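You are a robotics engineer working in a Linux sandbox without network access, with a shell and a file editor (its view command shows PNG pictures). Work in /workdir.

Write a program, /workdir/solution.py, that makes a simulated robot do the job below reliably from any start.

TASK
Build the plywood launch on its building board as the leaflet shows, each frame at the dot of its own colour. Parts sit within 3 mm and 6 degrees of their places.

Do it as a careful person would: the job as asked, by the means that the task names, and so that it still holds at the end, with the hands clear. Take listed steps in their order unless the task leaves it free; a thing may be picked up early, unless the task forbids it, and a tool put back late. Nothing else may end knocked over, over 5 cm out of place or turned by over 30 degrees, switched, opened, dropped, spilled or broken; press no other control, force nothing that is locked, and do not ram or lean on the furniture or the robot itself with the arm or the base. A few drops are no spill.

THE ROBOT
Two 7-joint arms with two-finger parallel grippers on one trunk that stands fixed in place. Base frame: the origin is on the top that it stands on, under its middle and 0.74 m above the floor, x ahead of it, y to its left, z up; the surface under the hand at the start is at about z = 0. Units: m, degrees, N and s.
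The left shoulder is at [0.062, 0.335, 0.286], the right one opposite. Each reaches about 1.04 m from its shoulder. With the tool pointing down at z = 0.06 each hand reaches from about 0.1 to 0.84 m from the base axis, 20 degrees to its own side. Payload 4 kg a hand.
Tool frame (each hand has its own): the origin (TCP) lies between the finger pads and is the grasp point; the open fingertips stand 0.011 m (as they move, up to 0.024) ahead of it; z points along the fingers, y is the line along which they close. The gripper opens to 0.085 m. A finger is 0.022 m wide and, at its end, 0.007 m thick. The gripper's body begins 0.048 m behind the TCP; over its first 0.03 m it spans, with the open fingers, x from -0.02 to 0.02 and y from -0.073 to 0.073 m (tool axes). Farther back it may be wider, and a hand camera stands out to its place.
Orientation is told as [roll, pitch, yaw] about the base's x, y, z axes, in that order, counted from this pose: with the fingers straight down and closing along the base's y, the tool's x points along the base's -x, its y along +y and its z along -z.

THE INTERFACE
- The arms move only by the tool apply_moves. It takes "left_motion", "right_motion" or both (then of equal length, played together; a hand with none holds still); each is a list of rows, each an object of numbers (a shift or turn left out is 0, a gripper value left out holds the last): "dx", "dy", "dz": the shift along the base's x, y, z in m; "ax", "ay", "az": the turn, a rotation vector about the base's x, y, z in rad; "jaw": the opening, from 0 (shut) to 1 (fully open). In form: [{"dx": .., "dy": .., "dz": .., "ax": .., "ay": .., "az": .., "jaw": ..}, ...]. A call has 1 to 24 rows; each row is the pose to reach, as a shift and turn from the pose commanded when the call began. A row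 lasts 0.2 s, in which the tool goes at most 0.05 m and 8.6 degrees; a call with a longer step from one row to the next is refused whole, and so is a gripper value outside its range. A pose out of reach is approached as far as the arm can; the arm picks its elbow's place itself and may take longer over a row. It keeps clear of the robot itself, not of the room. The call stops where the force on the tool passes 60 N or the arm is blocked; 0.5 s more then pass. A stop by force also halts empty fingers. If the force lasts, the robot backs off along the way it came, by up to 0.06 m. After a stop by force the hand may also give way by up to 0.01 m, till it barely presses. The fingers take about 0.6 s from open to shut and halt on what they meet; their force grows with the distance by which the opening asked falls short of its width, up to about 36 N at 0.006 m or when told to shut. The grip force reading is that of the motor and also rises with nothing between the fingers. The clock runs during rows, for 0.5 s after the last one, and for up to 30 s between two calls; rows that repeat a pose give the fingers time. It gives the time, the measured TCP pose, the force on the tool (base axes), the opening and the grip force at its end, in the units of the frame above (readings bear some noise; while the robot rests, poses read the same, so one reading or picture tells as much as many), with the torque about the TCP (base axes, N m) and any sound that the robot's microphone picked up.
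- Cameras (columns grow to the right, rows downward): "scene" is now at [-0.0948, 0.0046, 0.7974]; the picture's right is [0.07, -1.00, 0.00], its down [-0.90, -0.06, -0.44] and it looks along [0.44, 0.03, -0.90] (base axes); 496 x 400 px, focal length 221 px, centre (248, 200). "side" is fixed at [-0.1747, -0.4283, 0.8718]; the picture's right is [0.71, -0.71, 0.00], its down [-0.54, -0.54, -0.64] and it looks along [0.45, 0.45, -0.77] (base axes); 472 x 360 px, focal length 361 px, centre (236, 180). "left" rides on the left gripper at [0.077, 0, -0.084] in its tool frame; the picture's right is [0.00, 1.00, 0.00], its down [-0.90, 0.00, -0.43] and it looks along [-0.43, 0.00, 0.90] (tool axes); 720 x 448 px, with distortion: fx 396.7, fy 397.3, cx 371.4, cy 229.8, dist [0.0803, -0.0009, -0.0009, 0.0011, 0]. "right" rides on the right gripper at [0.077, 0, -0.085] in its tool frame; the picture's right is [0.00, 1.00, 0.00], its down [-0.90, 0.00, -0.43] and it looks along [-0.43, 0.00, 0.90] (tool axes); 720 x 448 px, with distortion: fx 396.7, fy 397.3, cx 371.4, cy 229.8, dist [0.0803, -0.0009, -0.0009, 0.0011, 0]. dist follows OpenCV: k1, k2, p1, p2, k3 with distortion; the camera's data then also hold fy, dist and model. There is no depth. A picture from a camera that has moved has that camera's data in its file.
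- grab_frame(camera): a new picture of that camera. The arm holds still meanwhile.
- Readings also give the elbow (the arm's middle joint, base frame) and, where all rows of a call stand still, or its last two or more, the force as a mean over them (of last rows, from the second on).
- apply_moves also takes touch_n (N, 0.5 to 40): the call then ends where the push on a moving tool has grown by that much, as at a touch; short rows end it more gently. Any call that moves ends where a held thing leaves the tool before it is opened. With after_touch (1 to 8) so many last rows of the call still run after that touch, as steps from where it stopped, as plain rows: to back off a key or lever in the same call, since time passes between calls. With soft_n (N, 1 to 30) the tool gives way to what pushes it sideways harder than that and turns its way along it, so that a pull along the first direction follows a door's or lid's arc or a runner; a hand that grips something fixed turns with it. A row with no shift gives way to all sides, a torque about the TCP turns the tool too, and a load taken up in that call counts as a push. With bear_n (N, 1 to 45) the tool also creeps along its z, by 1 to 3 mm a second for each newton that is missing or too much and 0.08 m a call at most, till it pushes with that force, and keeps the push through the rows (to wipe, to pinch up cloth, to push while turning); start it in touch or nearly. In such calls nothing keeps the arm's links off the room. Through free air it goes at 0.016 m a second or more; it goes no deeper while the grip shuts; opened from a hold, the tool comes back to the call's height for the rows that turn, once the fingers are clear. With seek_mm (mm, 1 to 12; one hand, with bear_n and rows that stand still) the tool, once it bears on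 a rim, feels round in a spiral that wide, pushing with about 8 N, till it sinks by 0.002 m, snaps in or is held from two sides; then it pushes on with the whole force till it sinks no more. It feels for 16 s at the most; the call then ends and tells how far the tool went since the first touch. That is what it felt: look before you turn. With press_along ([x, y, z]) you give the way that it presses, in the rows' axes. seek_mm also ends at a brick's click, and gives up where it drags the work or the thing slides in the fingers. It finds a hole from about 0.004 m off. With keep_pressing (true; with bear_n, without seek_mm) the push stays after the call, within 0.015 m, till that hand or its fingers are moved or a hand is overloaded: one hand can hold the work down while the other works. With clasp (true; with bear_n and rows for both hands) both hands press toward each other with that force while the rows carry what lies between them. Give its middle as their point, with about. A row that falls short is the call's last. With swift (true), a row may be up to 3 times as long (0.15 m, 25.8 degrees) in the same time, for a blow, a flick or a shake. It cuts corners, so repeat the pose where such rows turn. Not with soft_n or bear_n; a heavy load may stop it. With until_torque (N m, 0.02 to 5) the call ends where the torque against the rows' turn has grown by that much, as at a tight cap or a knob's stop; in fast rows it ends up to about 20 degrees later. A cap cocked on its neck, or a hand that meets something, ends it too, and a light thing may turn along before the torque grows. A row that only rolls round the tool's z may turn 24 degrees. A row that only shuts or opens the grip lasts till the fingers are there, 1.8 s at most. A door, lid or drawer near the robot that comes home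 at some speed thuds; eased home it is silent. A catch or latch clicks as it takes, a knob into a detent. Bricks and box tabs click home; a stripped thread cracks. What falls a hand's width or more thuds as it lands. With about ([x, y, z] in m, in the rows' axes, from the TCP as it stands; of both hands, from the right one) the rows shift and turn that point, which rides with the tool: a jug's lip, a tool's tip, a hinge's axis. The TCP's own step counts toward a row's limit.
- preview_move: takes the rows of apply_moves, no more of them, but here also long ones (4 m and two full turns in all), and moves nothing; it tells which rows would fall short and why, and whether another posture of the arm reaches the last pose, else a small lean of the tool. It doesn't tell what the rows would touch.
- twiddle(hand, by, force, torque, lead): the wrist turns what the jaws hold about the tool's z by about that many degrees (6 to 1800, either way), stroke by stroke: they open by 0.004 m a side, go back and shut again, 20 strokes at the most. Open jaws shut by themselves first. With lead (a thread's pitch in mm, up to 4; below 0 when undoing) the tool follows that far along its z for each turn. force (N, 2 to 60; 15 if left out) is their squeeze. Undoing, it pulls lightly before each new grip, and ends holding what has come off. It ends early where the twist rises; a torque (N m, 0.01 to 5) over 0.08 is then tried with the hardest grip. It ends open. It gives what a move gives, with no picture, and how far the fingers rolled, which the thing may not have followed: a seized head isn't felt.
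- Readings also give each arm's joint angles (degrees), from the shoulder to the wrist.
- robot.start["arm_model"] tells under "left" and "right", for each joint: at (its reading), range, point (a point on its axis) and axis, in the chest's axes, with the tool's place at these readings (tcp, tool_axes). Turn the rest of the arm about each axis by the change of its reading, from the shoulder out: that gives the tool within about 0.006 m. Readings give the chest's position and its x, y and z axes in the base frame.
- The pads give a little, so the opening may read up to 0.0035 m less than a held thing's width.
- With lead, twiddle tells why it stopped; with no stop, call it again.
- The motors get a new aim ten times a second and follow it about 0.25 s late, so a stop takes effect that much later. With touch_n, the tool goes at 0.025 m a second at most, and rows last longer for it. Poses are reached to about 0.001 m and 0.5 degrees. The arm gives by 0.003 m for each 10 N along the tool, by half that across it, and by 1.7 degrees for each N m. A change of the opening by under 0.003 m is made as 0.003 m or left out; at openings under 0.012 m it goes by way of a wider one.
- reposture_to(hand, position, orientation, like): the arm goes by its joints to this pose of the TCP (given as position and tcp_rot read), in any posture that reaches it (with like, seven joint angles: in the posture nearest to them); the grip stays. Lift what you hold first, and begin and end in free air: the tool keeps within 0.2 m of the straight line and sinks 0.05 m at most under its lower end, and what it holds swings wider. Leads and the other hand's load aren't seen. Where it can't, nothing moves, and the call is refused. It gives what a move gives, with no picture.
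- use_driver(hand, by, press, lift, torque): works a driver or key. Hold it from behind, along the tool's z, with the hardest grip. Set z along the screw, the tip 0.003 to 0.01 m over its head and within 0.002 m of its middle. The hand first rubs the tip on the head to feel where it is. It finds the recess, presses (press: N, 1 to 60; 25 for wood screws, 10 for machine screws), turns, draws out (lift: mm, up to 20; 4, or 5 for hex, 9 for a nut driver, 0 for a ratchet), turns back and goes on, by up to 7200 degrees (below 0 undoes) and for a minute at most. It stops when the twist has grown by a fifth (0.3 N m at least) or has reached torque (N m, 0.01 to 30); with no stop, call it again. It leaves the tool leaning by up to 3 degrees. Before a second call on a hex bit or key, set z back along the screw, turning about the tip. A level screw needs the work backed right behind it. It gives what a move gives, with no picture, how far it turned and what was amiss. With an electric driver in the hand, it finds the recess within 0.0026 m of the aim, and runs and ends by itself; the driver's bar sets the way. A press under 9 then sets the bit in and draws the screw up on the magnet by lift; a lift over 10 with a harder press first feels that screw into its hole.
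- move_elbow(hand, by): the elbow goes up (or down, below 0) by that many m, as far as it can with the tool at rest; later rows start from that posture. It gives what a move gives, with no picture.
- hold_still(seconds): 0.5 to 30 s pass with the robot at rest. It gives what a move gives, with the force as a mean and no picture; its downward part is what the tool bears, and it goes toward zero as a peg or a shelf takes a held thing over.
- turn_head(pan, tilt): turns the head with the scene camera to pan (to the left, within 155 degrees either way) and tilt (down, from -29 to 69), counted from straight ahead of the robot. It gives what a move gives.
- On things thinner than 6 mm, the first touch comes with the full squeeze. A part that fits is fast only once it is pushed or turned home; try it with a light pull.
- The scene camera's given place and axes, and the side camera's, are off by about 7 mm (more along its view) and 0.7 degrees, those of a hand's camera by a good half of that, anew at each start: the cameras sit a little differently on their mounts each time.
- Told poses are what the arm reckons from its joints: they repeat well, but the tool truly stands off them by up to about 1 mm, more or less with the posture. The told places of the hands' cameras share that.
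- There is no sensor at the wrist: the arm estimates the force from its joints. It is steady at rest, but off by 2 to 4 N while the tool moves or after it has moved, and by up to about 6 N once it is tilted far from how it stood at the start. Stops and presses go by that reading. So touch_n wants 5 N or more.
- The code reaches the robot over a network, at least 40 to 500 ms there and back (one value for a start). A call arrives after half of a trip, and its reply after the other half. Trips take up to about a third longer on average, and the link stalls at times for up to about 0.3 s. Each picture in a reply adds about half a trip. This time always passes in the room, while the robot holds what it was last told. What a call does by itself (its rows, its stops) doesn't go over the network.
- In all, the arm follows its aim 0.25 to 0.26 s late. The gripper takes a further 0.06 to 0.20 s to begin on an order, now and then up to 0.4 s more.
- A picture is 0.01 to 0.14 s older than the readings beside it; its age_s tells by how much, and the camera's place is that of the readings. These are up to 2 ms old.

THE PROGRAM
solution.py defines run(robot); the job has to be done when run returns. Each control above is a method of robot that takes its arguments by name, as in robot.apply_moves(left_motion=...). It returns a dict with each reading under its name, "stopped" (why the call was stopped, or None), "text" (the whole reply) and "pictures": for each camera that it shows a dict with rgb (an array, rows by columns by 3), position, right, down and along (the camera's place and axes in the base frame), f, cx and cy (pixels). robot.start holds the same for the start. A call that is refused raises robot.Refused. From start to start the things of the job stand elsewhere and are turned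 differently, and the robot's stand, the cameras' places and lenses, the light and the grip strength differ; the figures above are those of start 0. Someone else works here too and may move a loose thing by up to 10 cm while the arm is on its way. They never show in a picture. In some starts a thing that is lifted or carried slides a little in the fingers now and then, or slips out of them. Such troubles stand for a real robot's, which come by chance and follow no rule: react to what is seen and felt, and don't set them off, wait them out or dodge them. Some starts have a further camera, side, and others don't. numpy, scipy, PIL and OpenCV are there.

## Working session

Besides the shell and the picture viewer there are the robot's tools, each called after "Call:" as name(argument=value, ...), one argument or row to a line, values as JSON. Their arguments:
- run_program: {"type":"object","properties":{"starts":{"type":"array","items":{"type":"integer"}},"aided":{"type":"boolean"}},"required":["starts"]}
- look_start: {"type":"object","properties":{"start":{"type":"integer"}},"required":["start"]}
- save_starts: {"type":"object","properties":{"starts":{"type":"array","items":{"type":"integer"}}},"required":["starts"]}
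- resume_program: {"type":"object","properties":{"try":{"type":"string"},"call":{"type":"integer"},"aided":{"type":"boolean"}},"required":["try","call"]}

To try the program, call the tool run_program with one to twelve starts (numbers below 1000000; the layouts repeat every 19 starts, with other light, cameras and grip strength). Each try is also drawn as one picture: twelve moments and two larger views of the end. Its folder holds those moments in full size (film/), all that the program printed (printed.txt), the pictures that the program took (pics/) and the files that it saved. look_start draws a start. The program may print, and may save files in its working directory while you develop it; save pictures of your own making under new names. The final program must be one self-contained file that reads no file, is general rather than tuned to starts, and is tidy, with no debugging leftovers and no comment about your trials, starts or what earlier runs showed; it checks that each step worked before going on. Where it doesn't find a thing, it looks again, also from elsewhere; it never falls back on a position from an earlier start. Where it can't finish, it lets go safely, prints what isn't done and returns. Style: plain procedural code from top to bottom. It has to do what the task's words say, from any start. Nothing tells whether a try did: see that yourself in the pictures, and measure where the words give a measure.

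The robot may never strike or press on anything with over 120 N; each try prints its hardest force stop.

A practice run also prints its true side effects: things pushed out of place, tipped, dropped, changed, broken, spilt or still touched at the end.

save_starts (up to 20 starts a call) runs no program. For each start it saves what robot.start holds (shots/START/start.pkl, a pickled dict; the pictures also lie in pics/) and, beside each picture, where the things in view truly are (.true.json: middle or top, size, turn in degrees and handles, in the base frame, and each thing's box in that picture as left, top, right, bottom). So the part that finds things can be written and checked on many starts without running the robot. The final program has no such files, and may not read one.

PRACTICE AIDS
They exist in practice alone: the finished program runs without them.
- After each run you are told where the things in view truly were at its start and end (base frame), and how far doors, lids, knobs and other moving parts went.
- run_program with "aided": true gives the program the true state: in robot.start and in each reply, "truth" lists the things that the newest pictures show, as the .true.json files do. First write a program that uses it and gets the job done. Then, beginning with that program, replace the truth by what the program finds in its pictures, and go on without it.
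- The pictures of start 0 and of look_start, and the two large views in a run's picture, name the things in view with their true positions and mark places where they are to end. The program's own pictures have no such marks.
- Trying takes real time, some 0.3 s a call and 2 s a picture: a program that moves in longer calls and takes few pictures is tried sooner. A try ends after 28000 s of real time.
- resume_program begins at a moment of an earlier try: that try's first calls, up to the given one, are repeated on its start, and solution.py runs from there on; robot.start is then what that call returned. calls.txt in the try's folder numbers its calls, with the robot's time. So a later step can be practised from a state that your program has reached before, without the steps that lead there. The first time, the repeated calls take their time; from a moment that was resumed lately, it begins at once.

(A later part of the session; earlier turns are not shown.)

```bash
cd /workdir && cat p6b_fallen.py
```

```text
# ---------------------------------------------------------------- finding a part that may lie any way round

# Mean and spread of redness, blueness and lightness.
PAINTS = {
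    "mat": ((-0.48, -0.19, -0.1), (0.1, 0.06, 0.35)), "cream": ((0.02, -0.06, 0.6), (0.05, 0.05, 0.2)),
    "grey": ((-0.02, 0.03, 0), (0.035, 0.035, 0.25)), "planks": ((0.3, -0.41, 0.15), (0.06, 0.06, 0.25)),
    "wood": ((0.22, -0.35, -0.05), (0.09, 0.12, 0.45)), "light": ((-0.04, -0.06, 0.05), (0.09, 0.08, 0.5)),
    "black": ((-0.08, -0.04, -0.9), (0.16, 0.11, 0.5)), "red": ((0.95, 0.03, -0.4), (0.25, 0.1, 0.5)),
    "orange": ((0.45, -1.1, -0.2), (0.2, 0.4, 0.5)),
}
SURFACES = {"board": "cream", "keel rack": "grey", "frame rack": "grey", "aft deck": "planks", "fore deck": "planks"}
LEVELS = (0, 4, 12, 78)  # The heights (mm) of the mat, the racks, the board and the decks.
PART_PAINTS = {"saddle": ["light"], "aft deck": ["wood", "light"], "fore deck": ["wood", "light"], "wheelhouse": ["light", "black"],
               "roof": ["red"], "funnel": ["orange", "black"], "bollard": ["black"], "mast": ["wood", "light"]}


def likeness(view, paint_name):
    """For each pixel, the logarithm of how likely the paint is to look so."""
    mean, spread = np.array(PAINTS[paint_name], np.float32)
    return np.maximum(-0.5 * length((tints(view) - mean) / spread) ** 2 - np.log(spread).sum(), 0.5)


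def framed(view, area, gap):
    """The pixels of an area that lie on sharp edges, or between two that are less than the gap apart."""
    fine, coarse = [np.hypot(*np.gradient(cv2.GaussianBlur(tints(view)[..., 2], (0, 0), blur))) for blur in (0.7, 2.5)]
    sharp = (cv2.blur(fine - coarse, (2, 2)) > 0.015) & area
    return cv2.morphologyEx(sharp.astype(np.uint8), cv2.MORPH_CLOSE, np.ones((int(gap) | 1,) * 2)) > 0


def evidence(view, kind, others):
    """For each pixel, whether it shows the part (1) or the surface that would else be there (-1); 0 where it can't tell."""
    own = functools.reduce(np.maximum, [likeness(view, name) for name in PART_PAINTS.get(kind, ["wood"])])
    chart = np.clip((own - likeness(view, "mat")) / 3, -1, 1)
    for model, T in others:
        paints = [name for known, name in SURFACES.items() if SHAPES[known] is model]
        chart[grown(silhouette(view, [(model, T)]), 2) > 0] = 0
        if paints:
            top, rest = [silhouette(view, [({"solids": solids}, T)]) for solids in (model["solids"][:1], model["solids"][1:])]
            bare = grown(rest | (1 - top), 2) == 0
            chart[bare] = np.clip((own - likeness(view, paints[0]))[bare] / 3, -1, 1)
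            if (kind, paints[0]) == ("saddle", "grey"):
                inner = (grown(rest | (1 - top), 5) | view["blocked"]) == 0
                chart[inner] = np.where(framed(view, inner, 0.022 * view["K"][0, 0] / view["pose"][2, 3]), 1, -0.5)[inner]
                chart[bare & ~inner] = 0
    chart[view["blocked"] > 0] = 0
    chart[[0, 1, 2, -1]] = chart[:, [0, -1]] = 0
    return chart.astype(np.float32)


def inner_points(model, count, random):
    """Points spread through the solids of a shape."""
    points = []
    for solid in model["solids"]:
        low, high = np.r_[solid["from"].min(0), solid["z"][0]], np.r_[solid["from"].max(0), solid["z"][1]]
        inside = random.uniform(low, high, (int(1e6 * np.sort(high - low)[1:].prod()) + 100, 3))
        points.append(carry(inv(solid["into"]), inside[within(solid, inside[:, :2])]))
    return random.permutation(np.concatenate(points))[:count]


def coverage(views, charts, points, R, p):
    """For rows of rotations and positions, the evidence that a body of these points covers in the views."""
    sides = points.std(0).prod() / points.std(0)
    places, total = points @ R.transpose(0, 2, 1) + p[:, None], 0
    for view, chart in zip(views, charts):
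        sight = np.einsum("nij,ni->nj", R, unit(view["pose"][:3, 3] - p))
        total = total + length(sight * unit(sides)) * sample(chart, project(view, places)).mean(1)
    return total / len(views)


def likely_poses(kind, views, charts, middle, reach):
    """(Pose, whether it lies on a face) of the distinct poses that cover the evidence best, by a random search.

    They are kept in families: the leaning ones, and one for each side that may be up."""
    random, model = np.random.default_rng(len(views)), SHAPES[kind]
    points = inner_points(model, 100, random)
    centre = middle_of(model)
    points, corners = points - centre, model["points"][ConvexHull(model["points"]).vertices] - centre
    radius = length(corners).max()
    axes = [np.arange(m - r, m + r, 0.005) for m, r in zip(middle, reach)] + [np.arange(0.003, 0.15, 0.007)]
    cells = np.stack(np.meshgrid(*axes), -1).reshape(-1, len(axes[2]), 3)
    blurred = [cv2.GaussianBlur(chart, (0, 0), 2.5) for chart in charts]
    merit = np.maximum(sum(sample(chart, project(view, cells)) for view, chart in zip(views, blurred)), 1e-3).astype(float).ravel() ** 5
    count = 16000
    faces, ways = ConvexHull(corners).equations, unit(random.normal(size=(count, 3)))
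    ups = -faces[np.argmax(ways @ faces[:, :3].T / -faces[:, 3], 1), :3]
    family = (np.arange(count) % 2) * (1 + np.argmax(np.c_[ups, -ups], 1))
    ups = unit(ups + random.normal(size=(count, 3)) * ((family == 0) * random.uniform(0, 0.6, count))[:, None])
    ahead = unit(np.cross(ups, random.normal(size=(count, 3))))
    R = np.stack([ahead, np.cross(ups, ahead), ups], 1)
    p = cells.reshape(-1, 3)[random.choice(len(merit), count, p=merit / merit.sum())] - np.einsum("nij,nj->ni", R, random.choice(points, count))

    def score(R, p, charts, count):
        p[:, 2] = np.maximum(p[:, 2], -(R[:, 2] @ corners.T).min(1))
        return coverage(views, charts, points[:count], R, p)

    for size, keep, step, maps in ((40, 1600, 0.006, blurred), (60, 600, 0.004, blurred), (100, 300, 0.002, charts)):
        merit = score(R, p, maps, size)
        order = np.argsort(-merit)
        best = np.concatenate([order[family[order] == k][:keep // (6 if k else 2)] for k in range(7)])
        R, p, family, merit = R[best], p[best], family[best], merit[best]
        for _ in range(24000 // keep):
            moves = random.normal(size=(len(p), 6)) * step * random.uniform(0, 1, (len(p), 6)) ** 2 * 2
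            moves[family > 0, 3:5] = 0
            about = Rotation.from_rotvec(moves[:, 3:] / radius).as_matrix()
            spin = (family == 0)[:, None] * random.normal(size=p.shape) * step * 30 * (points.std(0) / points.std(0).max()) ** 4
            R1, p1 = about @ R @ Rotation.from_rotvec(spin).as_matrix(), p + moves[:, :3]
            tried = score(R1, p1, maps, size)
            better = tried > merit
            R[better], p[better], merit[better] = R1[better], p1[better], tried[better]
    period, poses, marks, quota = FITS[kind][0], [], [], [12] + [5] * 6
    for k in np.argsort(-merit):
        x, z = R[k, :, 0], R[k, :, 2]
        mark = np.r_[p[k] / 0.01, 3 * z, 3 * x * (period == 360), 2 * np.outer(x, x).ravel() * (period == 180), 2 * (family[k] > 0)]
        if merit[k] > 0.5 * merit.max() > 0 and quota[family[k]] and all(length(mark - seen) > 1 for seen in marks):
            quota[family[k]] -= 1
            marks.append(mark)
            poses.append((pose(p[k], R[k]) @ pose(-centre), family[k] > 0))
    return poses


def refine(kind, T, views, screens, flat, leeway):
    """A part's pose fitted to its edges in all six ways, the share of the edge points that the views show, and their number."""
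    model = SHAPES[kind]
    about = T @ pose(middle_of(model))
    size = np.ptp(model["points"], axis=0) / 2
    turns = leeway / np.sqrt(size @ size - size ** 2) * [1, 1, FITS[kind][0] > 0]
    if flat:
        about, turns = pose(about[:3, 3]), np.array([0, 0, leeway / length(size)])

    def place(x):
        return about @ nudge(x) @ inv(about) @ T

    ranges = np.r_[[leeway] * 3, turns]
    found = place(fit([(view, model, place) for view in views], np.maximum(ranges, 0.002), ranges, screens)[0])
    shares, counts = np.array([fit([(view, model, lambda x: pose(x) @ found)], [0.0005] * 3, None, screens)[1:] for view in views]).T
    return found, shares @ counts / max(counts.sum(), 1), counts.sum()


def find_fallen(kind, views, others, middle, reach, guesses):
    """Looks for a part, lying in any way, within reach (x, y) of the middle and at the guessed poses.

    Gives its pose and the share of its edges that the views show."""
    model, charts = SHAPES[kind], [evidence(view, kind, others) for view in views]

    def judge(T, flat):
        T, share, count = refine(kind, T, views, others, flat, 0.003)
        covered = sum(chart[silhouette(view, [(model, T)]) > 0].sum() for view, chart in zip(views, charts))
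        worth = max(covered, 1) * count * max(share - 0.3, 0) ** 2 * (1 + 0.1 * flat)
        DEV.setdefault("tried", []).append((worth, covered, share, count, flat, T))  # DEV
        return worth, T, flat, share * (covered > 0)

    tried = [judge(T, flat) for T, flat in likely_poses(kind, views, charts, middle, reach) + [(T, False) for T in guesses]]
    _, T, flat, _ = max(tried, key=lambda item: item[0])
    size, centre = np.ptp(model["points"], axis=0), pose(middle_of(model))
    for k, axis in enumerate("xyz"):
        square = np.ptp(np.delete(size, k)) < 0.007
        tried += [judge(T @ centre @ turn(axis, angle) @ inv(centre), flat) for angle in ((90, 180, 270) if square else (180,))]
    _, T, _, share = max(tried + [judge(T, False)], key=lambda item: item[0])
    return T, share


def laid_flat(kind, T):
    """The pose at which a part lies with a face on a level surface, if there is one very near this pose."""
    points = carry(T, SHAPES[kind]["points"])
    normals, centre = ConvexHull(points).equations[:, :3], pose(points.mean(0))
    down = normals[np.argmin(normals[:, 2])]
    laid = centre @ nudge(np.r_[0, 0, 0, np.cross(down, -UP)]) @ inv(centre)
    drops = np.array(LEVELS) * MM - carry(laid, points)[:, 2].min()
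    laid = shift(z=drops[np.argmin(abs(drops))]) @ laid
    return laid @ T if length(carry(laid, points) - points).max() < 0.0022 else None
```

```bash
cd /workdir && cat p8_pick.py
```

```text
# ---------------------------------------------------------------- choosing a grip

HOVER = 0.06


def usual_grips(kind):
    """(Cost, the tool's pose in the part's frame, width) of the best ways to grip a part that stands upright."""
    for x, y, z, yaw, width, cost in GRIPS[kind]:
        for turned in range(0, 360, 30) if yaw is None else (yaw, yaw + 180):
            for lean in (0, 15, -15, 30, -30, 45, -45):
                sine = np.sin(np.radians(lean))
                tip = shift(x * MM, y * MM, z * MM + 0.011 * abs(sine)) @ turn("z", turned) @ shift(-0.008 * sine)
                yield cost, tip @ turn("y", lean) @ TOOL_DOWN @ shift(z=-fingertip(width * MM)), width * MM


def pinch_grips(kind, axis, low, high, taper=0.01):
    """The same for the ways to pinch a pair of faces, from any side; those that the pads cover well cost least."""
    skin, k, width = SHAPES[kind]["skin"], "xyz".index(axis), (high - low) * MM
    one, two = [skin[abs(skin[:, k] / MM - level) < 0.51 * taper] for level in (low + taper / 2, high - taper / 2)]
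    if width > FULL_OPENING - 0.0079 or not len(two):
        return
    contact = one[cdist(np.delete(one, k, 1), np.delete(two, k, 1)).min(1) < 0.0035]
    across = pose(np.eye(3)[k] * (low + high) / 2 * MM) @ (turn("z", 90), np.eye(4), turn("x", 90))[k]
    spins = [turn("z", spin) for spin in range(0, 180, 20 if FITS[kind][0] == 0 and axis == "y" else 180)]
    for T in [across @ turn("y", angle) @ turn("z", flip) for angle in range(0, 360, 15) for flip in (0, 180)]:
        u, _, v = carry(inv(T), contact).T
        lever = carry(inv(T), skin.mean(0))[[0, 2]]
        for offset in np.linspace(u.min() - 0.006, u.max() + 0.006, 11):
            strip = 0.011 - abs(u - offset)
            for tip in v[strip > 0].min(initial=1) + np.array([3.3, 4, 4.7, 6, 9, 14]) * MM:
                inside = np.minimum(strip, tip - v)
                if 0.0028 < inside.max() and tip < 1:
                    covered = np.c_[u, v][inside > 0]
                    cost = 2.2 + 0.008 / (inside.max() - 0.0016) + 0.01 / (length(np.ptp(covered, axis=0)) + 0.002) + 20 * length(covered.mean(0) - lever)
                    for spin in spins:
                        yield cost, spin @ T @ shift(offset, 0, tip - fingertip(width)), width


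@functools.cache
def grips_of(kind):
    grips = list(usual_grips(kind)) + [grip for faces in PINCHES[kind] for grip in pinch_grips(kind, *faces)]
    return [np.array(column) for column in zip(*grips)]


def ranked_grips(kind, T, steepest, shuffle):
    """(Cost, grip, width) of the grips that come down on a part at this pose, cheapest first, the pinches somewhat shuffled."""
    costs, grips, widths = grips_of(kind)
    leans = 180 - tilt(T @ grips)
    order = np.argsort(costs + leans / 30 + (costs > 2) * np.random.default_rng(0).uniform(0, shuffle, len(costs)))
    for k in order[leans[order] < steepest]:
        if bench_room(T @ grips[k], widths[k]) > 0.0012 and hand_room(grips[k], widths[k], SHAPES[kind]["skin"], 0) > -0.4 * MM:
            yield costs[k] + leans[k] / 30, grips[k], widths[k]


def jaw_room(tool, width, points):
    """The opening at which the fingers best pass a part of this width, and what its lack of room costs."""
    best, shut = (np.inf, None), hand_room(tool, width, points)
    for gap, cost in ((0.008, 0), (0.0055, 0.3), (0.004, 0.6), (0.0025, 1.4), (0.0016, 8)):
        if shut > 0.0003 and cost < best[0]:
            wide = min(width + 2 * gap, FULL_OPENING)
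            room = min(hand_room(tool, wide, points), shut)
            if room > 0.0003:
                best = min(best, (cost + 500 * max(0.005 - room, 0) + 8 * (room < 0.0012), wide))
    return best[::-1]


def cloud_near(T, thing):
    """Points of all other things near a part at this pose. The board and the racks are lowered, as fingertips may graze them."""
    points = np.r_[cloud(cell["fixtures"]) - 0.002 * UP, cloud(known_things(thing))]
    return points[length(points - T[:3, 3]) < 0.26]


def seat_of(thing):
    """Where a part is to go, as the part under it stands."""
    for host in cell["things"]:
        if host["kind"] == FITS[thing["kind"]][3] and host["home"]:
            return host["pose"] @ inv(host["seat"]) @ thing["seat"]
    return cell["board"] @ thing["seat"]


def plan_seat(hand, thing, in_hand, width):
    """The best way to put a part that is held so in its place: (cost, the part's pose, the opening to let go, posture)."""
    period, lean, best = FITS[thing["kind"]][0], 180 - tilt(in_hand), (np.inf, None, None, None)
    if lean > 55:
        return best
    seat, points = seat_of(thing), cloud_near(seat_of(thing), thing)
    for yaw in range(0, 360, period or 30):
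        tool = seat @ turn("z", yaw) @ inv(in_hand)
        wide, cost = jaw_room(tool, width, points)
        cost += lean / 30
        if period == 0:  # The other hand's camera is to see a small, round part between the fingers.
            cost += 2 * (unit(shoulder(other(hand)) * [1, 1, 0] - seat[:3, 3]) @ tool[:3, 1]) ** 2
        if cost < best[0]:
            angles, strain = best_posture(hand, [shift(z=HOVER) @ tool, tool], load_with(wide, thing["kind"], in_hand), alone(hand))
            if cost + strain < best[0]:
                best = (cost + strain, seat @ turn("z", yaw), wide, angles)
    return best


def seating_grips(thing):
    """(Cost, grip, width) of a choice of the grips that have room where the part is fitted."""
    seat, points, grips = seat_of(thing), cloud_near(seat_of(thing), thing), []
    for cost, grip, width in ranked_grips(thing["kind"], seat, 50, 4):
        tight = min(jaw_room(seat @ turn("z", yaw) @ grip, width, points)[1] for yaw in range(0, 360, FITS[thing["kind"]][0] or 180))
        if tight < np.inf:
            grips.append((cost + tight + (180 - tilt(grip)) / 30, grip, width))
        if len(grips) == 300:
            break
    return sorted(grips, key=lambda grip: grip[0])


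def partners(grips, first, first_width, needed=0.003):
    """(Cost, grip, width) of those of the grips with which a second hand can come in and the first can then leave."""
    wider = 2 * HANDOVER_GAP
    for cost, grip, width in grips:
        stages = [(first, first_width, grip @ shift(z=-back), width + wider) for back in (0, 0.025, 0.06)]
        stages += [(grip, width, first @ shift(z=-back), first_width + wider) for back in (0, 0.025, 0.06)]
        room = 0.008
        for a, a_width, b, b_width in stages + [(*stage[2:], *stage[:2]) for stage in stages]:
            if room > needed:
                room = hand_room(a, a_width, carry(b, hand_edges(round(b_width, 4))), room)
        if room > needed:
            yield cost + 400 * (0.008 - room), grip, width


def can_stand(kind, grip, width):
    """Whether a part that is gripped so can be stood upright on the mat."""
    return kind not in ("keel", "mast") and not kind.endswith("frame") and tilt(grip) > 130 and bench_room(grip, width) > 0.0012


def way_to(tool):
    """The tool's poses on the way in to a grip and up from it."""
    return [tool @ shift(z=-0.08), tool, shift(z=HOVER) @ tool, shift(z=HOVER + 0.03) @ tool]


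def plan_grip(thing, to_seat):
    """The best (hand, grip, width, opening) to take a part; if to_seat, counting the way on to its place."""
    kind, points, best, spare = thing["kind"], cloud_near(thing["pose"], thing), (np.inf, None), 60
    second_grips = functools.cache(lambda: seating_grips(thing))
    _, usual, across = next(usual_grips(kind))
    has_place = functools.cache(lambda hand: bool(plan_aside(hand, kind, inv(usual), across, np.eye(4))))

    def onward(hand, grip, width, limit):
        if not to_seat:
            return 10 * (not can_stand(kind, grip, width)) + 10 * (not has_place(hand))
        straight = plan_seat(hand, thing, inv(grip), width)[0]
        if straight < np.inf or limit < 6:
            return straight
        return 9 if can_stand(kind, grip, width) else 6 + next(partners(second_grips(), grip, width), [24])[0]

    for cost, grip, width in ranked_grips(kind, thing["pose"], 60, 2):
        if cost + 0.3 > best[0] or spare < 0:
            break
        tool = thing["pose"] @ grip
        wide, tight = jaw_room(tool, width, points)
        for hand in HANDS:
            total = cost + tight + thing["failed"].count((hand, round(heading(tool) / 30))) * 3
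            if total < best[0]:
                total += best_posture(hand, way_to(tool), load_with(wide), alone(hand))[1]
            if total < best[0]:
                total += onward(hand, grip, width, best[0] - total)
                spare -= 1 if best[0] < 25 else 0.2
            if total < best[0]:
                best = (total, (hand, grip, width, wide))
    if best[1]:  # DEV
        note("grip", kind, best[1][0], "cost %.1f" % best[0], brief(best[1][1] @ TOOL_DOWN), "w %.1f %.1f" % (best[1][2] / MM, best[1][3] / MM))  # DEV
    return best[1]


# ---------------------------------------------------------------- pushing a part into the open

def pushes(thing, own, points):
    """(Cost, bearing, offset from the middle, distance) of the pushes that a lying part can follow.

    Those cost least that leave it where the fingers have room to grip it, on level ground, far from the walls and the robot."""
    heights, centre, spread = relief(obstacles(thing), 0.002, 0), pose(own.mean(0)), own[:, :2].var(0).sum()
    about = np.concatenate([own[::len(own) // 60] + carry(turn("z", yaw), (gap, 0, 0)) for yaw in range(0, 360, 45) for gap in (0.008, 0.018)])
    sunk = (own[:, 2] < heights(own) - 0.002).sum()
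    grips = list(itertools.islice(ranked_grips(thing["kind"], thing["pose"], 50, 4), 150))[::3]
    for bearing, part in itertools.product(range(0, 360, 20), (0, 0.2, -0.2, 0.4, -0.4)):
        ahead, across, _ = turn("z", bearing)[:3, :3].T
        aside = part * np.ptp(own @ across)
        for k, distance in enumerate(np.arange(0.004, 0.11, 0.004)):
            rate = distance / (spread + aside ** 2)
            moved = centre @ pose(rate * spread * ahead) @ turn("z", -np.degrees(rate * aside)) @ inv(centre)
            if abs(rate * aside) > 0.8 or (own[:, 2] < heights(carry(moved, own)) - 0.002).sum() > 1.2 * sunk + 2:
                break
            if k in (1, 3, 6, 10, 15, 20, 26):
                near = carry(moved, about)
                walls = np.minimum(to_furniture(near), np.minimum(*[to_robot(near, hand, alone(hand)) for hand in HANDS]))
                rise = heights(near) - np.median(heights(carry(moved, own)))
                cramped = np.mean((rise > 0.002) + 0.2 * (rise < -0.002) + np.clip(1 - walls / 0.12, 0, 2))
                free = sum(hand_room(moved @ thing["pose"] @ grip, min(width + 0.008, FULL_OPENING), points, 0.002) > 0.0015 for _, grip, width in grips)
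                yield 20 * cramped + 12 / (1 + free / 2) + 10 * distance + 4 * abs(part), bearing, aside, distance


def free_run(tool, points, ahead):
    """How far the shut hand can go from this pose in a direction before it meets one of the points."""
    sides = hand_boxes(0).reshape(-1, 3, 2) * MM
    crossings = (carry(inv(tool), points)[:, None, :, None] - sides) / (ahead @ tool[:3, :3] + 1e-9)[:, None]
    enter, leave = crossings.min(3).max(2), crossings.max(3).min(2)
    return enter[(enter < leave) & (leave > 0)].min(initial=1)


def pushing_poses(own, points, bearing, aside):
    """(Cost, pose) at which the shut fingers can come down among the points, right behind a part, to push it on this bearing."""
    ahead, across, _ = turn("z", bearing)[:3, :3].T
    for lean, yaw in itertools.product((0, 25, -25, 45, -45), (0, 90, 180, 270)):
        tips = upright((own.mean(0) + aside * across - 0.3 * ahead) * [1, 1, 0], bearing + yaw, lean)
        corners = carry(tips, hand_corners(0))
        lowest = corners[corners[:, 2] < corners[:, 2].min() + 0.0005].mean(0)
        tips = pose(tips[:3, 3] * [1, 1, 0] - lowest + 0.005 * np.sign(aside) * across) @ tips
        for height in np.arange(own[:, 2].min() - 0.0005, own[:, 2].max() - 0.003, 0.004)[:8]:
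            run, higher = [free_run(shift(z=height + rise) @ tips, own[::len(own) // 400 + 1], ahead) for rise in (0, 0.0025)]
            tool = pose(height * UP + (run - 0.003) * ahead) @ tips
            if higher < min(run + 0.012, 0.6) and hand_room(tool, 0, points) > 0.001 and free_run(tool @ shift(z=-0.06), own, tool[:3, 2]) > 0.06:
                yield abs(lean) / 20 + 100 * (height - own[:, 2].min()), tool
                break


def plan_push(thing):
    """The hand, its pose, its posture and the shift that best bring a part into the open; somewhat shuffled from try to try."""
    points, own = cloud_near(thing["pose"], thing), carry(thing["pose"], SHAPES[thing["kind"]]["skin"])
    poses, random = functools.cache(lambda *line: list(pushing_poses(own, points, *line))), np.random.default_rng(len(thing["failed"]))
    best = (np.inf,)
    for cost, bearing, aside, distance in sorted((cost + random.uniform(0, 2), *rest) for cost, *rest in pushes(thing, own, points)):
        way = carry(turn("z", bearing), (distance + 0.003, 0, 0))
        for more, tool in poses(bearing, aside) if cost < best[0] else ():
            path = [tool @ shift(z=-0.06), tool, pose(way / 2) @ tool, pose(way) @ tool, pose(way) @ tool @ shift(z=-0.06)]
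            if cost + more < best[0] and all(hand_room(T, 0, points) > 0.001 for T in path) and free_run(tool, points, unit(way)) > length(way):
                for hand in HANDS:
                    angles = best_posture(hand, path, load_with(0), alone(hand))[0]
                    if angles is not None:
                        best = (cost + more, hand, tool, angles, way)
                        DEV["push"] = (bearing, aside, distance)  # DEV
    return best[1:]


def push(thing, hand, tool, angles, way):
    """Pushes a part along with the shut fingers, gently."""
    note("shove", thing["kind"], hand, brief(inv(cell["board"]) @ tool @ TOOL_DOWN), np.round(cell["board"][:3, :3].T @ way * 1e3))  # DEV
    park(other(hand))
    set_opening(hand, 0)
    travel(hand, tool @ shift(z=-0.06), angles)
    thing["failed"].append("pushed")
    lose_track(thing, pose(way) @ thing["pose"], True)
    if not move(hand, tool, 0.004, touch_n=8)["stopped"] or difference(tool_pose(hand), tool)[0] < 0.002:
        note("  touched", cell["reading"]["stopped"], brief(inv(tool) @ tool_pose(hand)), cell["reading"][hand + "_wrist_force"])  # DEV
        move(hand, pose(way) @ tool, 0.004, touch_n=8)
        note("  slid", cell["reading"]["stopped"], brief(inv(pose(way) @ tool) @ tool_pose(hand)), cell["reading"][hand + "_wrist_force"])  # DEV
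        move(hand, pose(-0.002 * unit(way)) @ tool_pose(hand))
    move_freely(hand, tool_pose(hand) @ shift(z=-0.06), 0.01)


# ---------------------------------------------------------------- taking a part

def look_closely(hand, thing, views, part):
    """Adds a picture and gives the part's pose, fitted anew; it is Trouble if the part isn't where it was."""
    kind, screens, ranges = thing["kind"], obstacles(thing), part * thing["leeway"]
    views.append(take_picture(hand))
    T, share = settle(kind, thing["pose"], views[-1:], screens, ranges)
    note("close", kind, round(share, 2), brief(inv(thing["pose"]) @ T), true_error(kind, T))  # DEV
    keep(views[-1], [(SHAPES[kind], T)], "close " + kind)  # DEV
    if share < 0.4:
        lose_track(thing, thing["pose"], thing["fallen"])
        raise Trouble(f"the {kind} isn't where it was")
    thing["pose"] = settle(kind, T, views, screens, ranges / 3)[0] if len(views) > 1 else T
    return thing["pose"]


def take(hand, kind, grip, width, wide, look):
    """Brings the open fingers in about a part, whose pose look() measures on the way, and shuts them on it."""
    depth = fingertip(width) - carry(inv(grip), SHAPES[kind]["points"])[:, 2].min()
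    move_freely(hand, look(np.array([0.7, 1, 0.5, 1, 0.5, 1])) @ grip @ shift(z=-min(depth + 0.012, 0.05)))
    tool = look(0.4) @ grip
    move_freely(hand, tool @ shift(z=-min(depth + 0.004, 0.045)))
    for _ in range(3):
        if move(hand, tool, 0.005, touch_n=8)["stopped"] or difference(tool_pose(hand), tool)[0] < 0.0005:
            break
    note("down", cell["reading"]["stopped"], brief(inv(tool) @ tool_pose(hand)), cell["reading"][hand + "_wrist_force"])  # DEV
    if difference(tool_pose(hand), tool)[0] > 0.0025:
        raise Trouble(f"the fingers met something on the way to the {kind}")
    set_opening(hand, 0)
    note("shut", cell["reading"][hand + "_opening"], cell["reading"][hand + "_gripper_force"], cell["reading"][hand + "_wrist_force"])  # DEV
    if not holds(hand, width):
        set_opening(hand, wide)
        raise Trouble(f"the fingers missed the {kind}")


def pick(thing, to_seat=True):
    """Takes a part and lifts it clear; gives the hand that holds it."""
    choice = plan_grip(thing, to_seat)
    hopeless = choice is None or (thing["fallen"] and "pushed" not in (["pushed"] + thing["failed"])[-2:])
    hopeless = hopeless or force_slide(thing)  # DEV
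    pushing = hopeless and plan_push(thing)
    if pushing:
        push(thing, *pushing)
        raise Trouble(f"the {thing['kind']} lay badly and was pushed along")
    if choice is None:
        lose_track(thing, thing["pose"], True)
        raise Trouble(f"no hand can get at the {thing['kind']}")
    hand, grip, width, wide = choice
    park(other(hand))
    tool, views = thing["pose"] @ grip, list(thing["views"])
    thing["failed"].append((hand, round(heading(tool) / 30)))
    set_opening(hand, wide)
    travel(hand, tool @ shift(z=-0.08), best_posture(hand, way_to(tool), load_with(wide))[0])
    try:
        take(hand, thing["kind"], grip, width, wide, lambda part: look_closely(hand, thing, views, part))
    except Trouble:
        move(hand, tool_pose(hand) @ shift(z=min(-0.08 - (inv(tool) @ tool_pose(hand))[2, 3], 0)))
        if thing["pose"] is not None:
            lose_track(thing, thing["pose"], True)
        raise
    thing.update({"width": width, "in hand": inv(grip), "pose": None})
    cell["held"][hand] = thing
    tool = tool_pose(hand)
    move(hand, shift(z=0.024) @ tool, 0.008)
    move_freely(hand, shift(z=HOVER) @ tool)
    thing["failed"].pop()
    return hand


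def fit_in_hand(hand, views, leeway):
    """Sets right how the part lies in the hand; tells whether the views show it there."""
    thing, tool = cell["held"][hand], tool_pose(hand)
    model, pads = SHAPES[thing["kind"]], tool @ shift(z=fingertip(thing["width"]) - 0.008)

    def place(x):
        return pads @ nudge(x) @ inv(pads) @ tool @ thing["in hand"]

    swing = leeway / max(length(carry(inv(pads) @ held_pose(hand), model["points"])).max(), 0.04)
    x, share, count = fit([(view, model, place) for view in views], [leeway, 0.0015, leeway, 0.012, swing, 0.012],
                          [leeway, 0.002, leeway, 0, swing, 0], obstacles())
    note("  held", np.round(x * 1e3, 1), round(share, 2), count, true_error(thing["kind"], place(x)))  # DEV
    for view in views:  # DEV
        keep(view, built() + [(model, place(x))], "held " + thing["kind"])  # DEV
    if share > 0.4:
        thing["in hand"] = inv(tool) @ place(x)
    return share > 0.4


def both_views():
    """A picture by each hand, in which the other hand may hide things."""
    views = [take_picture(hand) for hand in HANDS]
    for hand, view in zip(HANDS, views):
        view["screens"].append((hand_shape(opening(other(hand)), 15), tool_pose(other(hand))))
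    return views


# ---------------------------------------------------------------- passing a part from hand to hand

HANDOVER_GAP = 0.005
HANDOVER_BACK = 0.13


def plan_meeting(hand, grip, width):
    """Where the hands best meet, low over the bench: the part's pose and the postures of the holding and the taking arm."""
    thing, taker, random = cell["held"][hand], other(hand), np.random.default_rng(0)
    grips = {hand: inv(thing["in hand"]), taker: grip}
    left, right = grips["left"][:3, 2], grips["right"][:3, 2]
    facing = Rotation.align_vectors([(0, -1, 0), -UP], unit(np.array([left - right, left + right + 0.01 * grip[:3, 0]])), weights=[10, 1])[0]
    loads, heights, best = {hand: load_of(hand), taker: load_with(width + 2 * HANDOVER_GAP)}, skyline(), (np.inf,)
    for _ in range(80):
        turned = Rotation.from_rotvec(random.normal(0, [0.3, 0.6, 0.4]) * random.uniform(0.3, 1.3)) * facing
        place = np.array([random.uniform(0.3, 0.46), random.uniform(-0.3, 0.2), 0])
        T = pose(place, turned.as_matrix()) @ pose(-grip[:3, 3])
        riders = np.concatenate([carry(T @ grips[h] @ shift(z=-back), loads[h]) for h in HANDS for back in (0, HANDOVER_BACK)])
        for rise in (0.04, 0.08):
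            goal = shift(z=(heights(riders) - riders[:, 2]).max() + rise) @ T
            cost = 8 * (goal @ grip)[2, 3] + 10 * heights(place)
            if cost + 0.6 < best[0] and to_furniture(riders + (goal - T)[:3, 3]).min() > 0.02:
                first, strain = best_posture(hand, [goal @ grips[hand], goal @ grips[hand] @ shift(z=-HANDOVER_BACK)], loads[hand], alone(hand))
                if cost + strain < best[0]:
                    second, more = best_posture(taker, [goal @ grip @ shift(z=-HANDOVER_BACK), goal @ grip], np.array([[0, 0, -0.2]]), [first])
                    if cost + strain + more < best[0] and arm_room(taker, second[None], loads[taker], [first])[0] > 0.01:
                        best = (cost + strain + more, goal, first, second)
    return best[1:]


def hand_over(hand):
    """Passes the held part to the other hand, in a grip with which that one can fit it; tells whether there is such a grip."""
    thing, taker = cell["held"][hand], other(hand)
    options = itertools.islice(partners(seating_grips(thing), inv(thing["in hand"]), thing["width"]), 30)
    options = [(cost + plan_seat(taker, thing, inv(grip), width)[0], grip, width) for cost, grip, width in options]
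    for cost, grip, width in sorted(options, key=lambda option: option[0])[:8]:
        meeting = plan_meeting(hand, grip, width) if cost < np.inf else ()
        if meeting:
            break
    else:
        return False

    def look(part):
        views = both_views()
        if not fit_in_hand(hand, views, 0.005 * np.max(part)) and not fit_in_hand(hand, views, 0.015):
            raise Trouble(f"the {thing['kind']} wasn't seen in the hand")
        if not any(partners([(0, grip, width)], inv(thing["in hand"]), thing["width"], 0.001)):
            raise Trouble(f"the {thing['kind']} has slid out of the other hand's reach")
        return held_pose(hand)

    T, first, second = meeting
    note("meet", "%.1f" % cost, brief(grip @ TOOL_DOWN), width, brief(inv(cell["board"]) @ T), np.round(first), np.round(second))  # DEV
    wide, start, leaving = width + 2 * HANDOVER_GAP, T @ grip @ shift(z=-HANDOVER_BACK), taker
    park(taker)
    set_opening(taker, wide)
    travel(hand, T @ inv(thing["in hand"]), first)
    travel(taker, start, second)
    try:
        move_freely(taker, start @ shift(z=HANDOVER_BACK - 0.08))
        take(taker, thing["kind"], grip, width, wide, look)
        in_hand, loose, leaving = inv(tool_pose(taker)) @ held_pose(hand), thing["width"] + 2 * HANDOVER_GAP, hand
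        thing.update({"width": width, "in hand": in_hand})
        cell["held"] = {taker: thing}
        set_opening(hand, loose)
    finally:
        move(leaving, tool_pose(leaving) @ shift(z=-0.03), 0.008)
        move(leaving, tool_pose(leaving) @ shift(z=-0.1 if leaving == hand else -0.04))
    park(hand)
    return True


# ---------------------------------------------------------------- putting a part aside

def over_board(thing):
    points = carry(inv(cell["board"]) @ thing["pose"], SHAPES[thing["kind"]]["points"])
    return (to_box(points, np.array([-0.03, -0.058, 0]), np.array([0.3, 0.058, 0.2])) < 0).any()


def free_places(kind, rest):
    """(Cost, pose) at which a part, resting so, would be on the bare mat, those with room about them and in good reach first."""
    board, taken = cell["board"], np.ones((300, 300), np.uint8)
    taken[tuple((carry(inv(board), cloud(obstacles()))[:, :2] / 0.005 + 150).astype(int).clip(0, 299).T)] = 0
    room = cv2.distanceTransform(cv2.erode(taken, np.ones((2, 2))), cv2.DIST_L2, 5) * 0.005
    places = np.array([shift(x, y) @ turn("z", yaw) @ rest for x in np.arange(-0.36, 0.49, 0.03)
                       for y in np.arange(-0.15, 0.34, 0.03) for yaw in range(0, 360, 45)])
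    points = part_points(kind, np.eye(4), 60) @ places[:, :3, :3].transpose(0, 2, 1) + places[:, None, :3, 3]
    spare = room[tuple(np.moveaxis((points[..., :2] / 0.005 + 150).astype(int).clip(0, 299), -1, 0))]
    points, places = carry(board, points), board @ places
    spare = functools.reduce(np.minimum, [spare, to_furniture(points) - 0.02] + [to_robot(points, hand) - 0.03 for hand in HANDS]).min(1)
    stretch = np.min([abs(length((points.mean(1) - shoulder(hand))[:, :2]) - 0.36) for hand in HANDS], 0)
    costs = 60 * np.maximum(0.05 - spare, 0) + 5 * stretch
    return [(costs[k], places[k]) for k in np.argsort(costs) if spare[k] > 0.012]


def plan_aside(hand, kind, in_hand, width, rest):
    """The best place on the mat for a part that is held so: its pose there, the opening to let go, and the arm's posture."""
    points, best, places = cloud(obstacles()), (np.inf,), free_places(kind, rest)
    places = [(cost + 2 * length((T - tool_pose(hand))[:3, 3]), T) for cost, T in places if length(T[:3, 3] - shoulder(hand)) < 0.8]
    for cost, T in sorted(places, key=lambda place: place[0])[:500]:
        if cost + 0.5 < best[0]:
            tool = T @ inv(in_hand)
            wide, tight = jaw_room(tool, width, points)
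            angles, strain = best_posture(hand, [shift(z=HOVER) @ tool, tool], load_with(width, kind, in_hand), alone(hand))
            if cost + tight + strain < best[0]:
                best = (cost + tight + strain, T, wide, angles)
    return best[1:]


def put_aside(hand):
    """Puts the held part on a free piece of the mat: upright where the grip allows, else as it hangs."""
    thing = cell["held"][hand]
    kind, in_hand, width = thing["kind"], thing["in hand"], thing["width"]
    park(other(hand))
    stood = can_stand(kind, inv(in_hand), width) and plan_aside(hand, kind, in_hand, width, np.eye(4))
    place = stood or plan_aside(hand, kind, in_hand, width, shift(z=load_of(hand)[:, 2].max()) @ TOOL_DOWN @ in_hand)
    if not place:
        raise Trouble(f"there is no free place for the {kind}")
    T, wide, angles = place
    tool = T @ inv(in_hand)
    note("aside", kind, brief(inv(cell["board"]) @ T))  # DEV
    travel(hand, shift(z=HOVER) @ tool, angles)
    move_freely(hand, shift(z=0.012) @ tool)
    move(hand, shift(z=-0.005) @ tool, 0.001, touch_n=5)
    note("set down", cell["reading"]["stopped"], brief(inv(tool) @ tool_pose(hand)), cell["reading"][hand + "_wrist_force"])  # DEV
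    note_pose(thing, T, leeway(kind))
    if thing["fallen"] or not stood:
        lose_track(thing, T, True)
    let_go(hand, wide)


def let_go(hand, wide):
    """Opens the fingers and takes the hand up."""
    del cell["held"][hand]
    set_opening(hand, wide)
    move_freely(hand, shift(z=HOVER) @ tool_pose(hand), 0.008)
```

```bash
cd /workdir && cat p9_place.py p0_dev.py
```

```text
# ---------------------------------------------------------------- fitting a part

def built():
    """The board and the parts that are in their places, as (shape, pose)."""
    return [(SHAPES["board"], cell["board"])] + [(SHAPES[thing["kind"]], thing["pose"]) for thing in cell["things"] if thing["home"]]


def watch(hand):
    """Brings the other hand to where its camera sees, from the side, the hovering part and its place below."""
    model, watcher, tool = SHAPES[cell["held"][hand]["kind"]], other(hand), shift(z=-HOVER) @ tool_pose(hand)
    T = tool @ cell["held"][hand]["in hand"]
    point = carry(T, model["points"].mean(0)) + 0.008 * UP
    screens, points = built() + [(hand_shape(opening(hand), 15), tool)], cloud(obstacles() + [(model, T), (model, held_pose(hand))])
    rivals = [joints(hand), reach(hand, [joints(hand)], tool)[0][0]]
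    set_opening(watcher, FULL_OPENING)
    load, heights, options, ranked = load_of(watcher), skyline(), [], []
    for yaw in range(0, 360, 15):
        for distance, lean in ((0.23, -30), (0.27, -25), (0.32, -20)):
            goal = looking_at(point, distance, yaw, lean)
            eye = carry(goal @ CAMERA_MOUNT, (0, 0, 0))
            seen = 1 - hidden(eye, carry(T, model["points"][::5]), screens).mean()
            options.append((15 * distance + 2 * abs(unit(eye - point) @ tool[:3, 0]) - 2 * np.log(seen + 0.02), goal))
    for cost, goal in sorted(options, key=lambda option: option[0]):
        if (len(ranked) < 3 or cost + 0.4 < min(option[0] for option in ranked)) and to_robot(carry(goal, load), watcher, rivals).min() > 0.03:
            angles, strain = best_posture(watcher, [goal], load, rivals, 0.03)
            if angles is not None and hand_room(goal, FULL_OPENING, points) > 0.025:
                ranked.append((cost + strain + 3 * (not way_is_clear(watcher, joints(watcher), angles, load, heights)), goal, angles))
    for cost, goal, angles in sorted(ranked, key=lambda option: option[0]):
        try:
            note("watch", brief(inv(cell["board"]) @ goal @ TOOL_DOWN), "%.1f" % cost)  # DEV
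            return travel(watcher, goal, angles)
        except Blocked as trouble:
            note(trouble)  # DEV
            continue
    raise Trouble("the other hand has no place to watch from")


def boat_views(thing, T):
    """A picture by each hand, with the cameras' poses set right by what they show of the board and the boat."""
    views, boat, about = both_views(), merged(built()), pose(T[:3, 3])
    for view in views:
        x, share, count = fit([(view, boat, lambda x: about @ nudge(x) @ inv(about))], [0.0015] * 3 + [0.004] * 3,
                              [0.003, 0.003, 0.0015, 0, 0, 0], [(SHAPES[thing["kind"]], T)])
        view["pose"] = about @ inv(nudge(x)) @ inv(about) @ view["pose"]
        note("  view", view["camera"], np.round(x * 1e3, 1), round(share, 2), count)  # DEV
    for host in cell["things"]:
        if host["kind"] == FITS[thing["kind"]][3]:
            host["pose"] = refit(host, views, [(SHAPES[thing["kind"]], T)], 0)[0]
    return views


def refit(thing, views, screens, ranges):
    """The pose of a part that stands on the boat, fitted anew, and the share of its edges that the views show."""
    def place(x):
        return thing["pose"] @ nudge(x)

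    spreads = [0.001, 0.001, 0.001, 0.01, 0.01, 0.02 if FITS[thing["kind"]][0] else 1e-6]
    x, share, _ = fit([(view, SHAPES[thing["kind"]], place) for view in views], spreads,
                      [ranges] * 3 + [0] * 3 if ranges else None, obstacles(thing) + screens)
    return place(x), share


def measure(hand, leeway):
    """Sets right how the part lies in the hand, from new pictures; tells whether they show it there."""
    return fit_in_hand(hand, boat_views(cell["held"][hand], held_pose(hand)), leeway)


def aim(hand, seat):
    """The tool's pose that puts the held part at the seat."""
    thing, T = cell["held"][hand], held_pose(hand)
    if FITS[thing["kind"]][0] == 0:
        seat = seat @ turn("z", heading(inv(seat) @ T))
    return seat @ inv(thing["in hand"])


def sits_home(thing):
    """Whether a part's pose is that of its place."""
    off, period = inv(seat_of(thing)) @ thing["pose"], FITS[thing["kind"]][0]
    twist = abs((heading(off) + period / 2) % period - period / 2) if period else 0
    return length(off[:3, 3]) < 0.0026 and max(tilt(off), twist) < 5


def insert(hand):
    """Fits the held part in its place, lets go, and checks that it sits there."""
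    thing = cell["held"][hand]
    kind, (_, clear, entry, _) = thing["kind"], FITS[thing["kind"]]
    _, seat, wide, angles = plan_seat(hand, thing, thing["in hand"], thing["width"])
    if seat is None:
        raise Trouble(f"the {kind} needs another grip")
    turned = inv(seat_of(thing)) @ seat
    travel(hand, shift(z=HOVER) @ seat @ inv(thing["in hand"]), angles)
    watch(hand)
    for attempt in range(4):
        if not measure(hand, 0.005) and not measure(hand, 0.015):
            raise Trouble(f"the {kind} wasn't seen in the hand")
        move_freely(hand, shift(z=(clear + 10) * MM) @ aim(hand, seat_of(thing) @ turned), 0.02)
        for _ in range(3):
            move_exactly(hand, shift(z=(entry + 3) * MM) @ aim(hand, seat_of(thing) @ turned))
            measure(hand, 0.002)
            miss = six_of(inv(aim(hand, seat_of(thing) @ turned) @ thing["in hand"]) @ held_pose(hand))
            note(" miss", np.round(miss * 1e3, 1))  # DEV
            if length(miss[:2]) < 0.001 and length(miss[3:]) < 0.015:
                break
        move_exactly(hand, shift(z=(entry + 2) * MM) @ aim(hand, seat_of(thing) @ turned))
        goal = aim(hand, seat_of(thing) @ turned)
        move(hand, shift(z=-0.003) @ goal, 0.002, touch_n=10)
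        note(" in", cell["reading"]["stopped"], brief(inv(goal @ thing["in hand"]) @ held_pose(hand)), cell["reading"][hand + "_wrist_force"])  # DEV
        measure(hand, 0.002)
        gap = (inv(seat_of(thing)) @ held_pose(hand))[2, 3]
        note(" gap %.1f" % (gap * 1e3))  # DEV
        if gap < np.clip(0.3 * entry, 2, 4) * MM:
            break
        move_freely(hand, shift(z=HOVER - gap) @ tool_pose(hand), 0.01)
    else:
        raise Trouble(f"the {kind} didn't go home")
    note_pose(thing, held_pose(hand), leeway(kind))
    let_go(hand, wide)
    views = boat_views(thing, thing["pose"])
    thing["pose"], share = refit(thing, views, [], 0.002)
    note(" done", kind, brief(inv(cell["board"] @ thing["seat"]) @ thing["pose"]), round(share, 2), true_error(kind, thing["pose"]))  # DEV
    for view in views:  # DEV
        keep(view, built() + [(SHAPES[kind], thing["pose"])], "done " + kind)  # DEV
    thing["home"] = share > 0.5 and sits_home(thing)
    if not thing["home"]:
        lose_track(thing, thing["pose"], True)
        raise Trouble(f"the {kind} doesn't seem to sit in its place")
    park(other(hand))


# ---------------------------------------------------------------- the job

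TRIES = 12


def build(thing):
    """One try at one part."""
    for hand in list(cell["held"]):
        put_aside(hand)
    for loose in cell["things"]:
        if loose["pose"] is None and (loose is thing or loose["last"] is not None):
            look_for(loose)
        if loose is not thing and not loose["home"] and loose["pose"] is not None and over_board(loose):
            put_aside(pick(loose, to_seat=False))
    thing["home"] = sits_home(thing)
    if thing["home"]:
        return
    if thing["kind"] == "wheelhouse" and thing["bow"] < 3:
        note_bow(thing, views_of(carry(thing["pose"], middle_of(SHAPES["wheelhouse"])), 0.25, (-15, 0, 15), 2))
    hand = pick(thing)
    maybe_drop(hand)  # DEV
    if plan_seat(hand, thing, thing["in hand"], thing["width"])[1] is None and hand_over(hand):
        hand = other(hand)
    insert(hand)


def attempt(times, step, *arguments):
    """Runs a step till it works out, so many times at most; tells whether it did."""
    for _ in range(times):
        try:
            step(*arguments)
            return True
        except Trouble as trouble:
            print(trouble)
            note("TROUBLE", trouble)  # DEV
    return False


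def clear_hands():
    """Puts down what is still held, if need be right where it is, and takes the hands away."""
    for hand in list(cell["held"]):
        if not attempt(1, put_aside, hand) and hand in cell["held"]:
            move(hand, shift(z=-0.4) @ tool_pose(hand), 0.005, touch_n=5)
            let_go(hand, opening(hand) + 0.01)
    for hand in HANDS:
        park(hand)


def run(robot):
    cell.update(robot=robot, start=robot.start, reading=robot.start, mount={}, mat={}, held={}, parked={}, fixtures=[], leaflets=[],
                things=[{"kind": kind, "seat": shift(x * MM, y * MM, z * MM), "pose": None, "last": None, "home": False,
                         "fallen": False, "failed": []} for kind, x, y, z in BUILD])
    if attempt(2, survey):
        for thing in cell["things"]:
            checkpoint(thing)  # DEV
            if not thing["home"] and not attempt(TRIES, build, thing):
                if skip(thing):  # DEV
                    continue  # DEV
                break
        attempt(3, clear_hands)
    missing = [thing["kind"] for thing in cell["things"] if not thing["home"]]
    print("Not fitted: " + ", ".join(missing) if missing else "The launch is built.")


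# ---------------------------------------------------------------- development aids
import pickle as _pickle, time as _time, os as _os, base64 as _b64
import warnings as _w; _w.simplefilter("ignore", UserWarning)
np.set_printoptions(suppress=True, linewidth=200)
DEV = {"calls": 0, "kept": [], "truth": None, "until": None, "state": None, "lines": [], "t0": _time.time()}
_KIND = {'plywood keel': 'keel', 'ballast saddle': 'saddle', 'deck stringer': 'stringer', 'wheelhouse roof': 'roof', 'ship funnel': 'funnel', 'deck bollard': 'bollard', 'wooden mast': 'mast'}


class Counted:
    def __init__(self, robot):
        self.robot, self.Refused = robot, robot.Refused

    def __getattr__(self, name):
        def call(**k):
            DEV["calls"] += 1
            r = getattr(self.robot, name)(**k)
            DEV["pics"] = DEV.get("pics", 0) + (name == "grab_frame")
            if r.get("truth"):
                DEV["truth"] = r["truth"]
            return r
        return call


def note(*a):
    DEV["lines"].append("%4d %4.0f " % (DEV["calls"], cell["reading"]["t"]) + " ".join(x[:18] if str(x).startswith("stopped in") else str(x) for x in a))
    open("notes.txt", "a").write(DEV["lines"][-1] + "\n")
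    if a and a[0] in ("TROUBLE", "grip", "meet"):
        _pickle.dump((DEV["calls"], state()), open("st_%d.pkl" % DEV["calls"], "wb"))


def brief(T):
    return "[%.1f %.1f %.1f | %.1f %.1f %.1f]" % (*T[:3, 3] * 1e3, *Rotation.from_matrix(T[:3, :3]).as_euler("xyz", degrees=True))


def true_error(kind, T):
    t = DEV["truth"]
    if isinstance(t, dict):
        t = t.get("things", [x for v in t.values() if isinstance(v, list) for x in v])
    c = [x for x in t or [] if isinstance(x, dict) and _KIND.get(x["name"], x["name"].replace(" dot", "")) == kind]
    if not c:
        return ""
    DEV.setdefault("sizes", {})[kind] = c[0]["size"]
    x = min(c, key=lambda x: np.linalg.norm(np.array(x["centre"]) - T[:3, 3]))
    return "true-est [%.1f %.1f %.1f | %.1f]" % (*(np.array([*x["centre"][:2], x["foot_top_z"][0]]) - T[:3, 3]) * 1e3, (x["yaw"] - heading(T) + 90) % 180 - 90)


def keep(view, things, name):
    names = {id(m): k for k, m in SHAPES.items()}
    DEV["kept"].append({"name": name, "call": DEV["calls"], "view": {k: view[k] for k in ("camera", "told", "pose", "K", "dist", "tool", "opening")},
                        "n": view["n"], "things": [(names[id(m)], T) for m, T in things],
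                        "hands": {h: (opening(h), tool_pose(h)) for h in HANDS}})


class Enough(Exception):
    pass


def state():
    names = {id(m): k for k, m in SHAPES.items()}
    s = {k: v for k, v in cell.items() if k not in ("robot", "reading")}
    s["start"] = {k: v for k, v in cell["start"].items() if k not in ("pictures", "truth")}
    s["fixtures"] = [(names[id(m)], T) for m, T in cell["fixtures"]]
    s["things"] = [{**t, "views": []} for t in cell["things"]]
    s["held"] = {h: s["things"][[u is t for u in cell["things"]].index(True)] for h, t in cell["held"].items()}
    s["now"] = {k: v for k, v in cell["reading"].items() if k not in ("pictures", "truth")}
    return s


def checkpoint(thing):
    k = [t is thing for t in cell["things"]].index(True)
    if not thing["home"]:
        _pickle.dump((DEV["calls"], state()), open("state_%d.pkl" % k, "wb"))
        note("=== part", k, thing["kind"], "call", DEV["calls"], "real %.0f" % (_time.time() - DEV["t0"]))
    if DEV["until"] is not None and k >= DEV["until"]:
        raise Enough("enough")


def resumed():
    if not isinstance(cell["robot"], Counted):
        cell["robot"] = Counted(cell["robot"])
    if DEV["state"] is None:
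        return False
    DEV["calls"], s = _pickle.loads(_b64.b64decode(DEV["state"]))
    cell.update(s)
    cell["fixtures"] = [(SHAPES[k], T) for k, T in s["fixtures"]]
    for thing, (kind, x, y, z) in zip(cell["things"], BUILD):
        thing["seat"] = shift(x * MM, y * MM, z * MM)
    return True


def dump_views(thing, views, middle, reach, T=None):
    DEV["dumps"] = DEV.get("dumps", 0) + 1
    k = [t is thing for t in cell["things"]].index(True)
    out = [{a: b for a, b in v.items() if a not in ("slopes", "tints", "screens")} for v in views]
    out = [{a: b for a, b in v.items() if a not in ("rgb", "blocked")} | {"blocked": np.packbits(v["blocked"])} for v in out]
    _pickle.dump((k, state(), out, DEV["truth"], middle, reach, T), open("lost_%d.pkl" % DEV["dumps"], "wb"))
    note("dump", DEV["dumps"])


def skip(thing):
    if not DEV.get("drop") or thing["kind"] in ("keel", "aft deck", "fore deck", "wheelhouse", "roof"):
        return False
    note("SKIP", thing["kind"])
    if thing["pose"] is not None and over_board(thing):
        return False
    thing["last"] = None
    return True


def force_slide(thing):
    if DEV.get("slide") and thing["fallen"] and not thing.get("slid"):
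        thing["slid"] = True
        if DEV.setdefault("random", np.random.default_rng(0)).uniform() < DEV["slide"]:
            note("FORCED push")
            return True


def maybe_drop(hand):
    thing = cell["held"][hand]
    random = DEV.setdefault("random", np.random.default_rng(int(abs(cell["start"]["pictures"]["scene"]["position"][0]) * 1e6) + DEV.get("seed", 0)))
    if thing.get("dropped", 0) >= DEV.get("again", 1) or not any(k in thing["kind"] for k in DEV.get("kinds", [""])):
        return
    thing["dropped"] = thing.get("dropped", 0) + 1
    if random.uniform() > DEV.get("drop", 0):
        return
    seat = plan_seat(hand, thing, thing["in hand"], thing["width"])[1]
    if seat is None:
        return
    a, b, f = tool_pose(hand), shift(z=HOVER) @ seat @ inv(thing["in hand"]), np.clip(random.uniform(-0.2, 1.1), 0, 1)
    goal = pose(a[:3, 3] + f * (b - a)[:3, 3], (a if f < 0.5 else b)[:3, :3]) @ nudge(np.r_[0, 0, 0, random.normal(0, [0.12, 0.12, 0.4])])
    if f > 0:
        riders = carry(goal, load_of(hand))
        goal = shift(z=max((skyline()(riders) - riders[:, 2]).max() + 0.022, 0)) @ goal
        try:
            travel(hand, goal)
        except Blocked:
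            pass
    note("DROP", thing["kind"], "%.2f" % f, brief(inv(cell["board"]) @ held_pose(hand)))
    set_opening(hand, min(thing["width"] + 0.012, FULL_OPENING))


def finish():
    note(DEV.get("sizes"))
    _pickle.dump((DEV.get("pics", 0), DEV["kept"]), open("kept.pkl", "wb"))
    _pickle.dump((DEV["calls"], state()), open("state_end.pkl", "wb"))
    print("t", cell["reading"]["t"], "calls", DEV["calls"], "real %.0f" % (_time.time() - DEV["t0"]))


plain_run, plain_survey = run, survey


def survey():
    if not resumed():
        plain_survey()
    if "experiment" in globals():
        experiment()
        raise Enough


def run(robot):
    global TRIES
    TRIES = DEV.get("tries", TRIES)
    try:
        plain_run(robot)
    except Enough:
        pass
    finally:
        finish()
```

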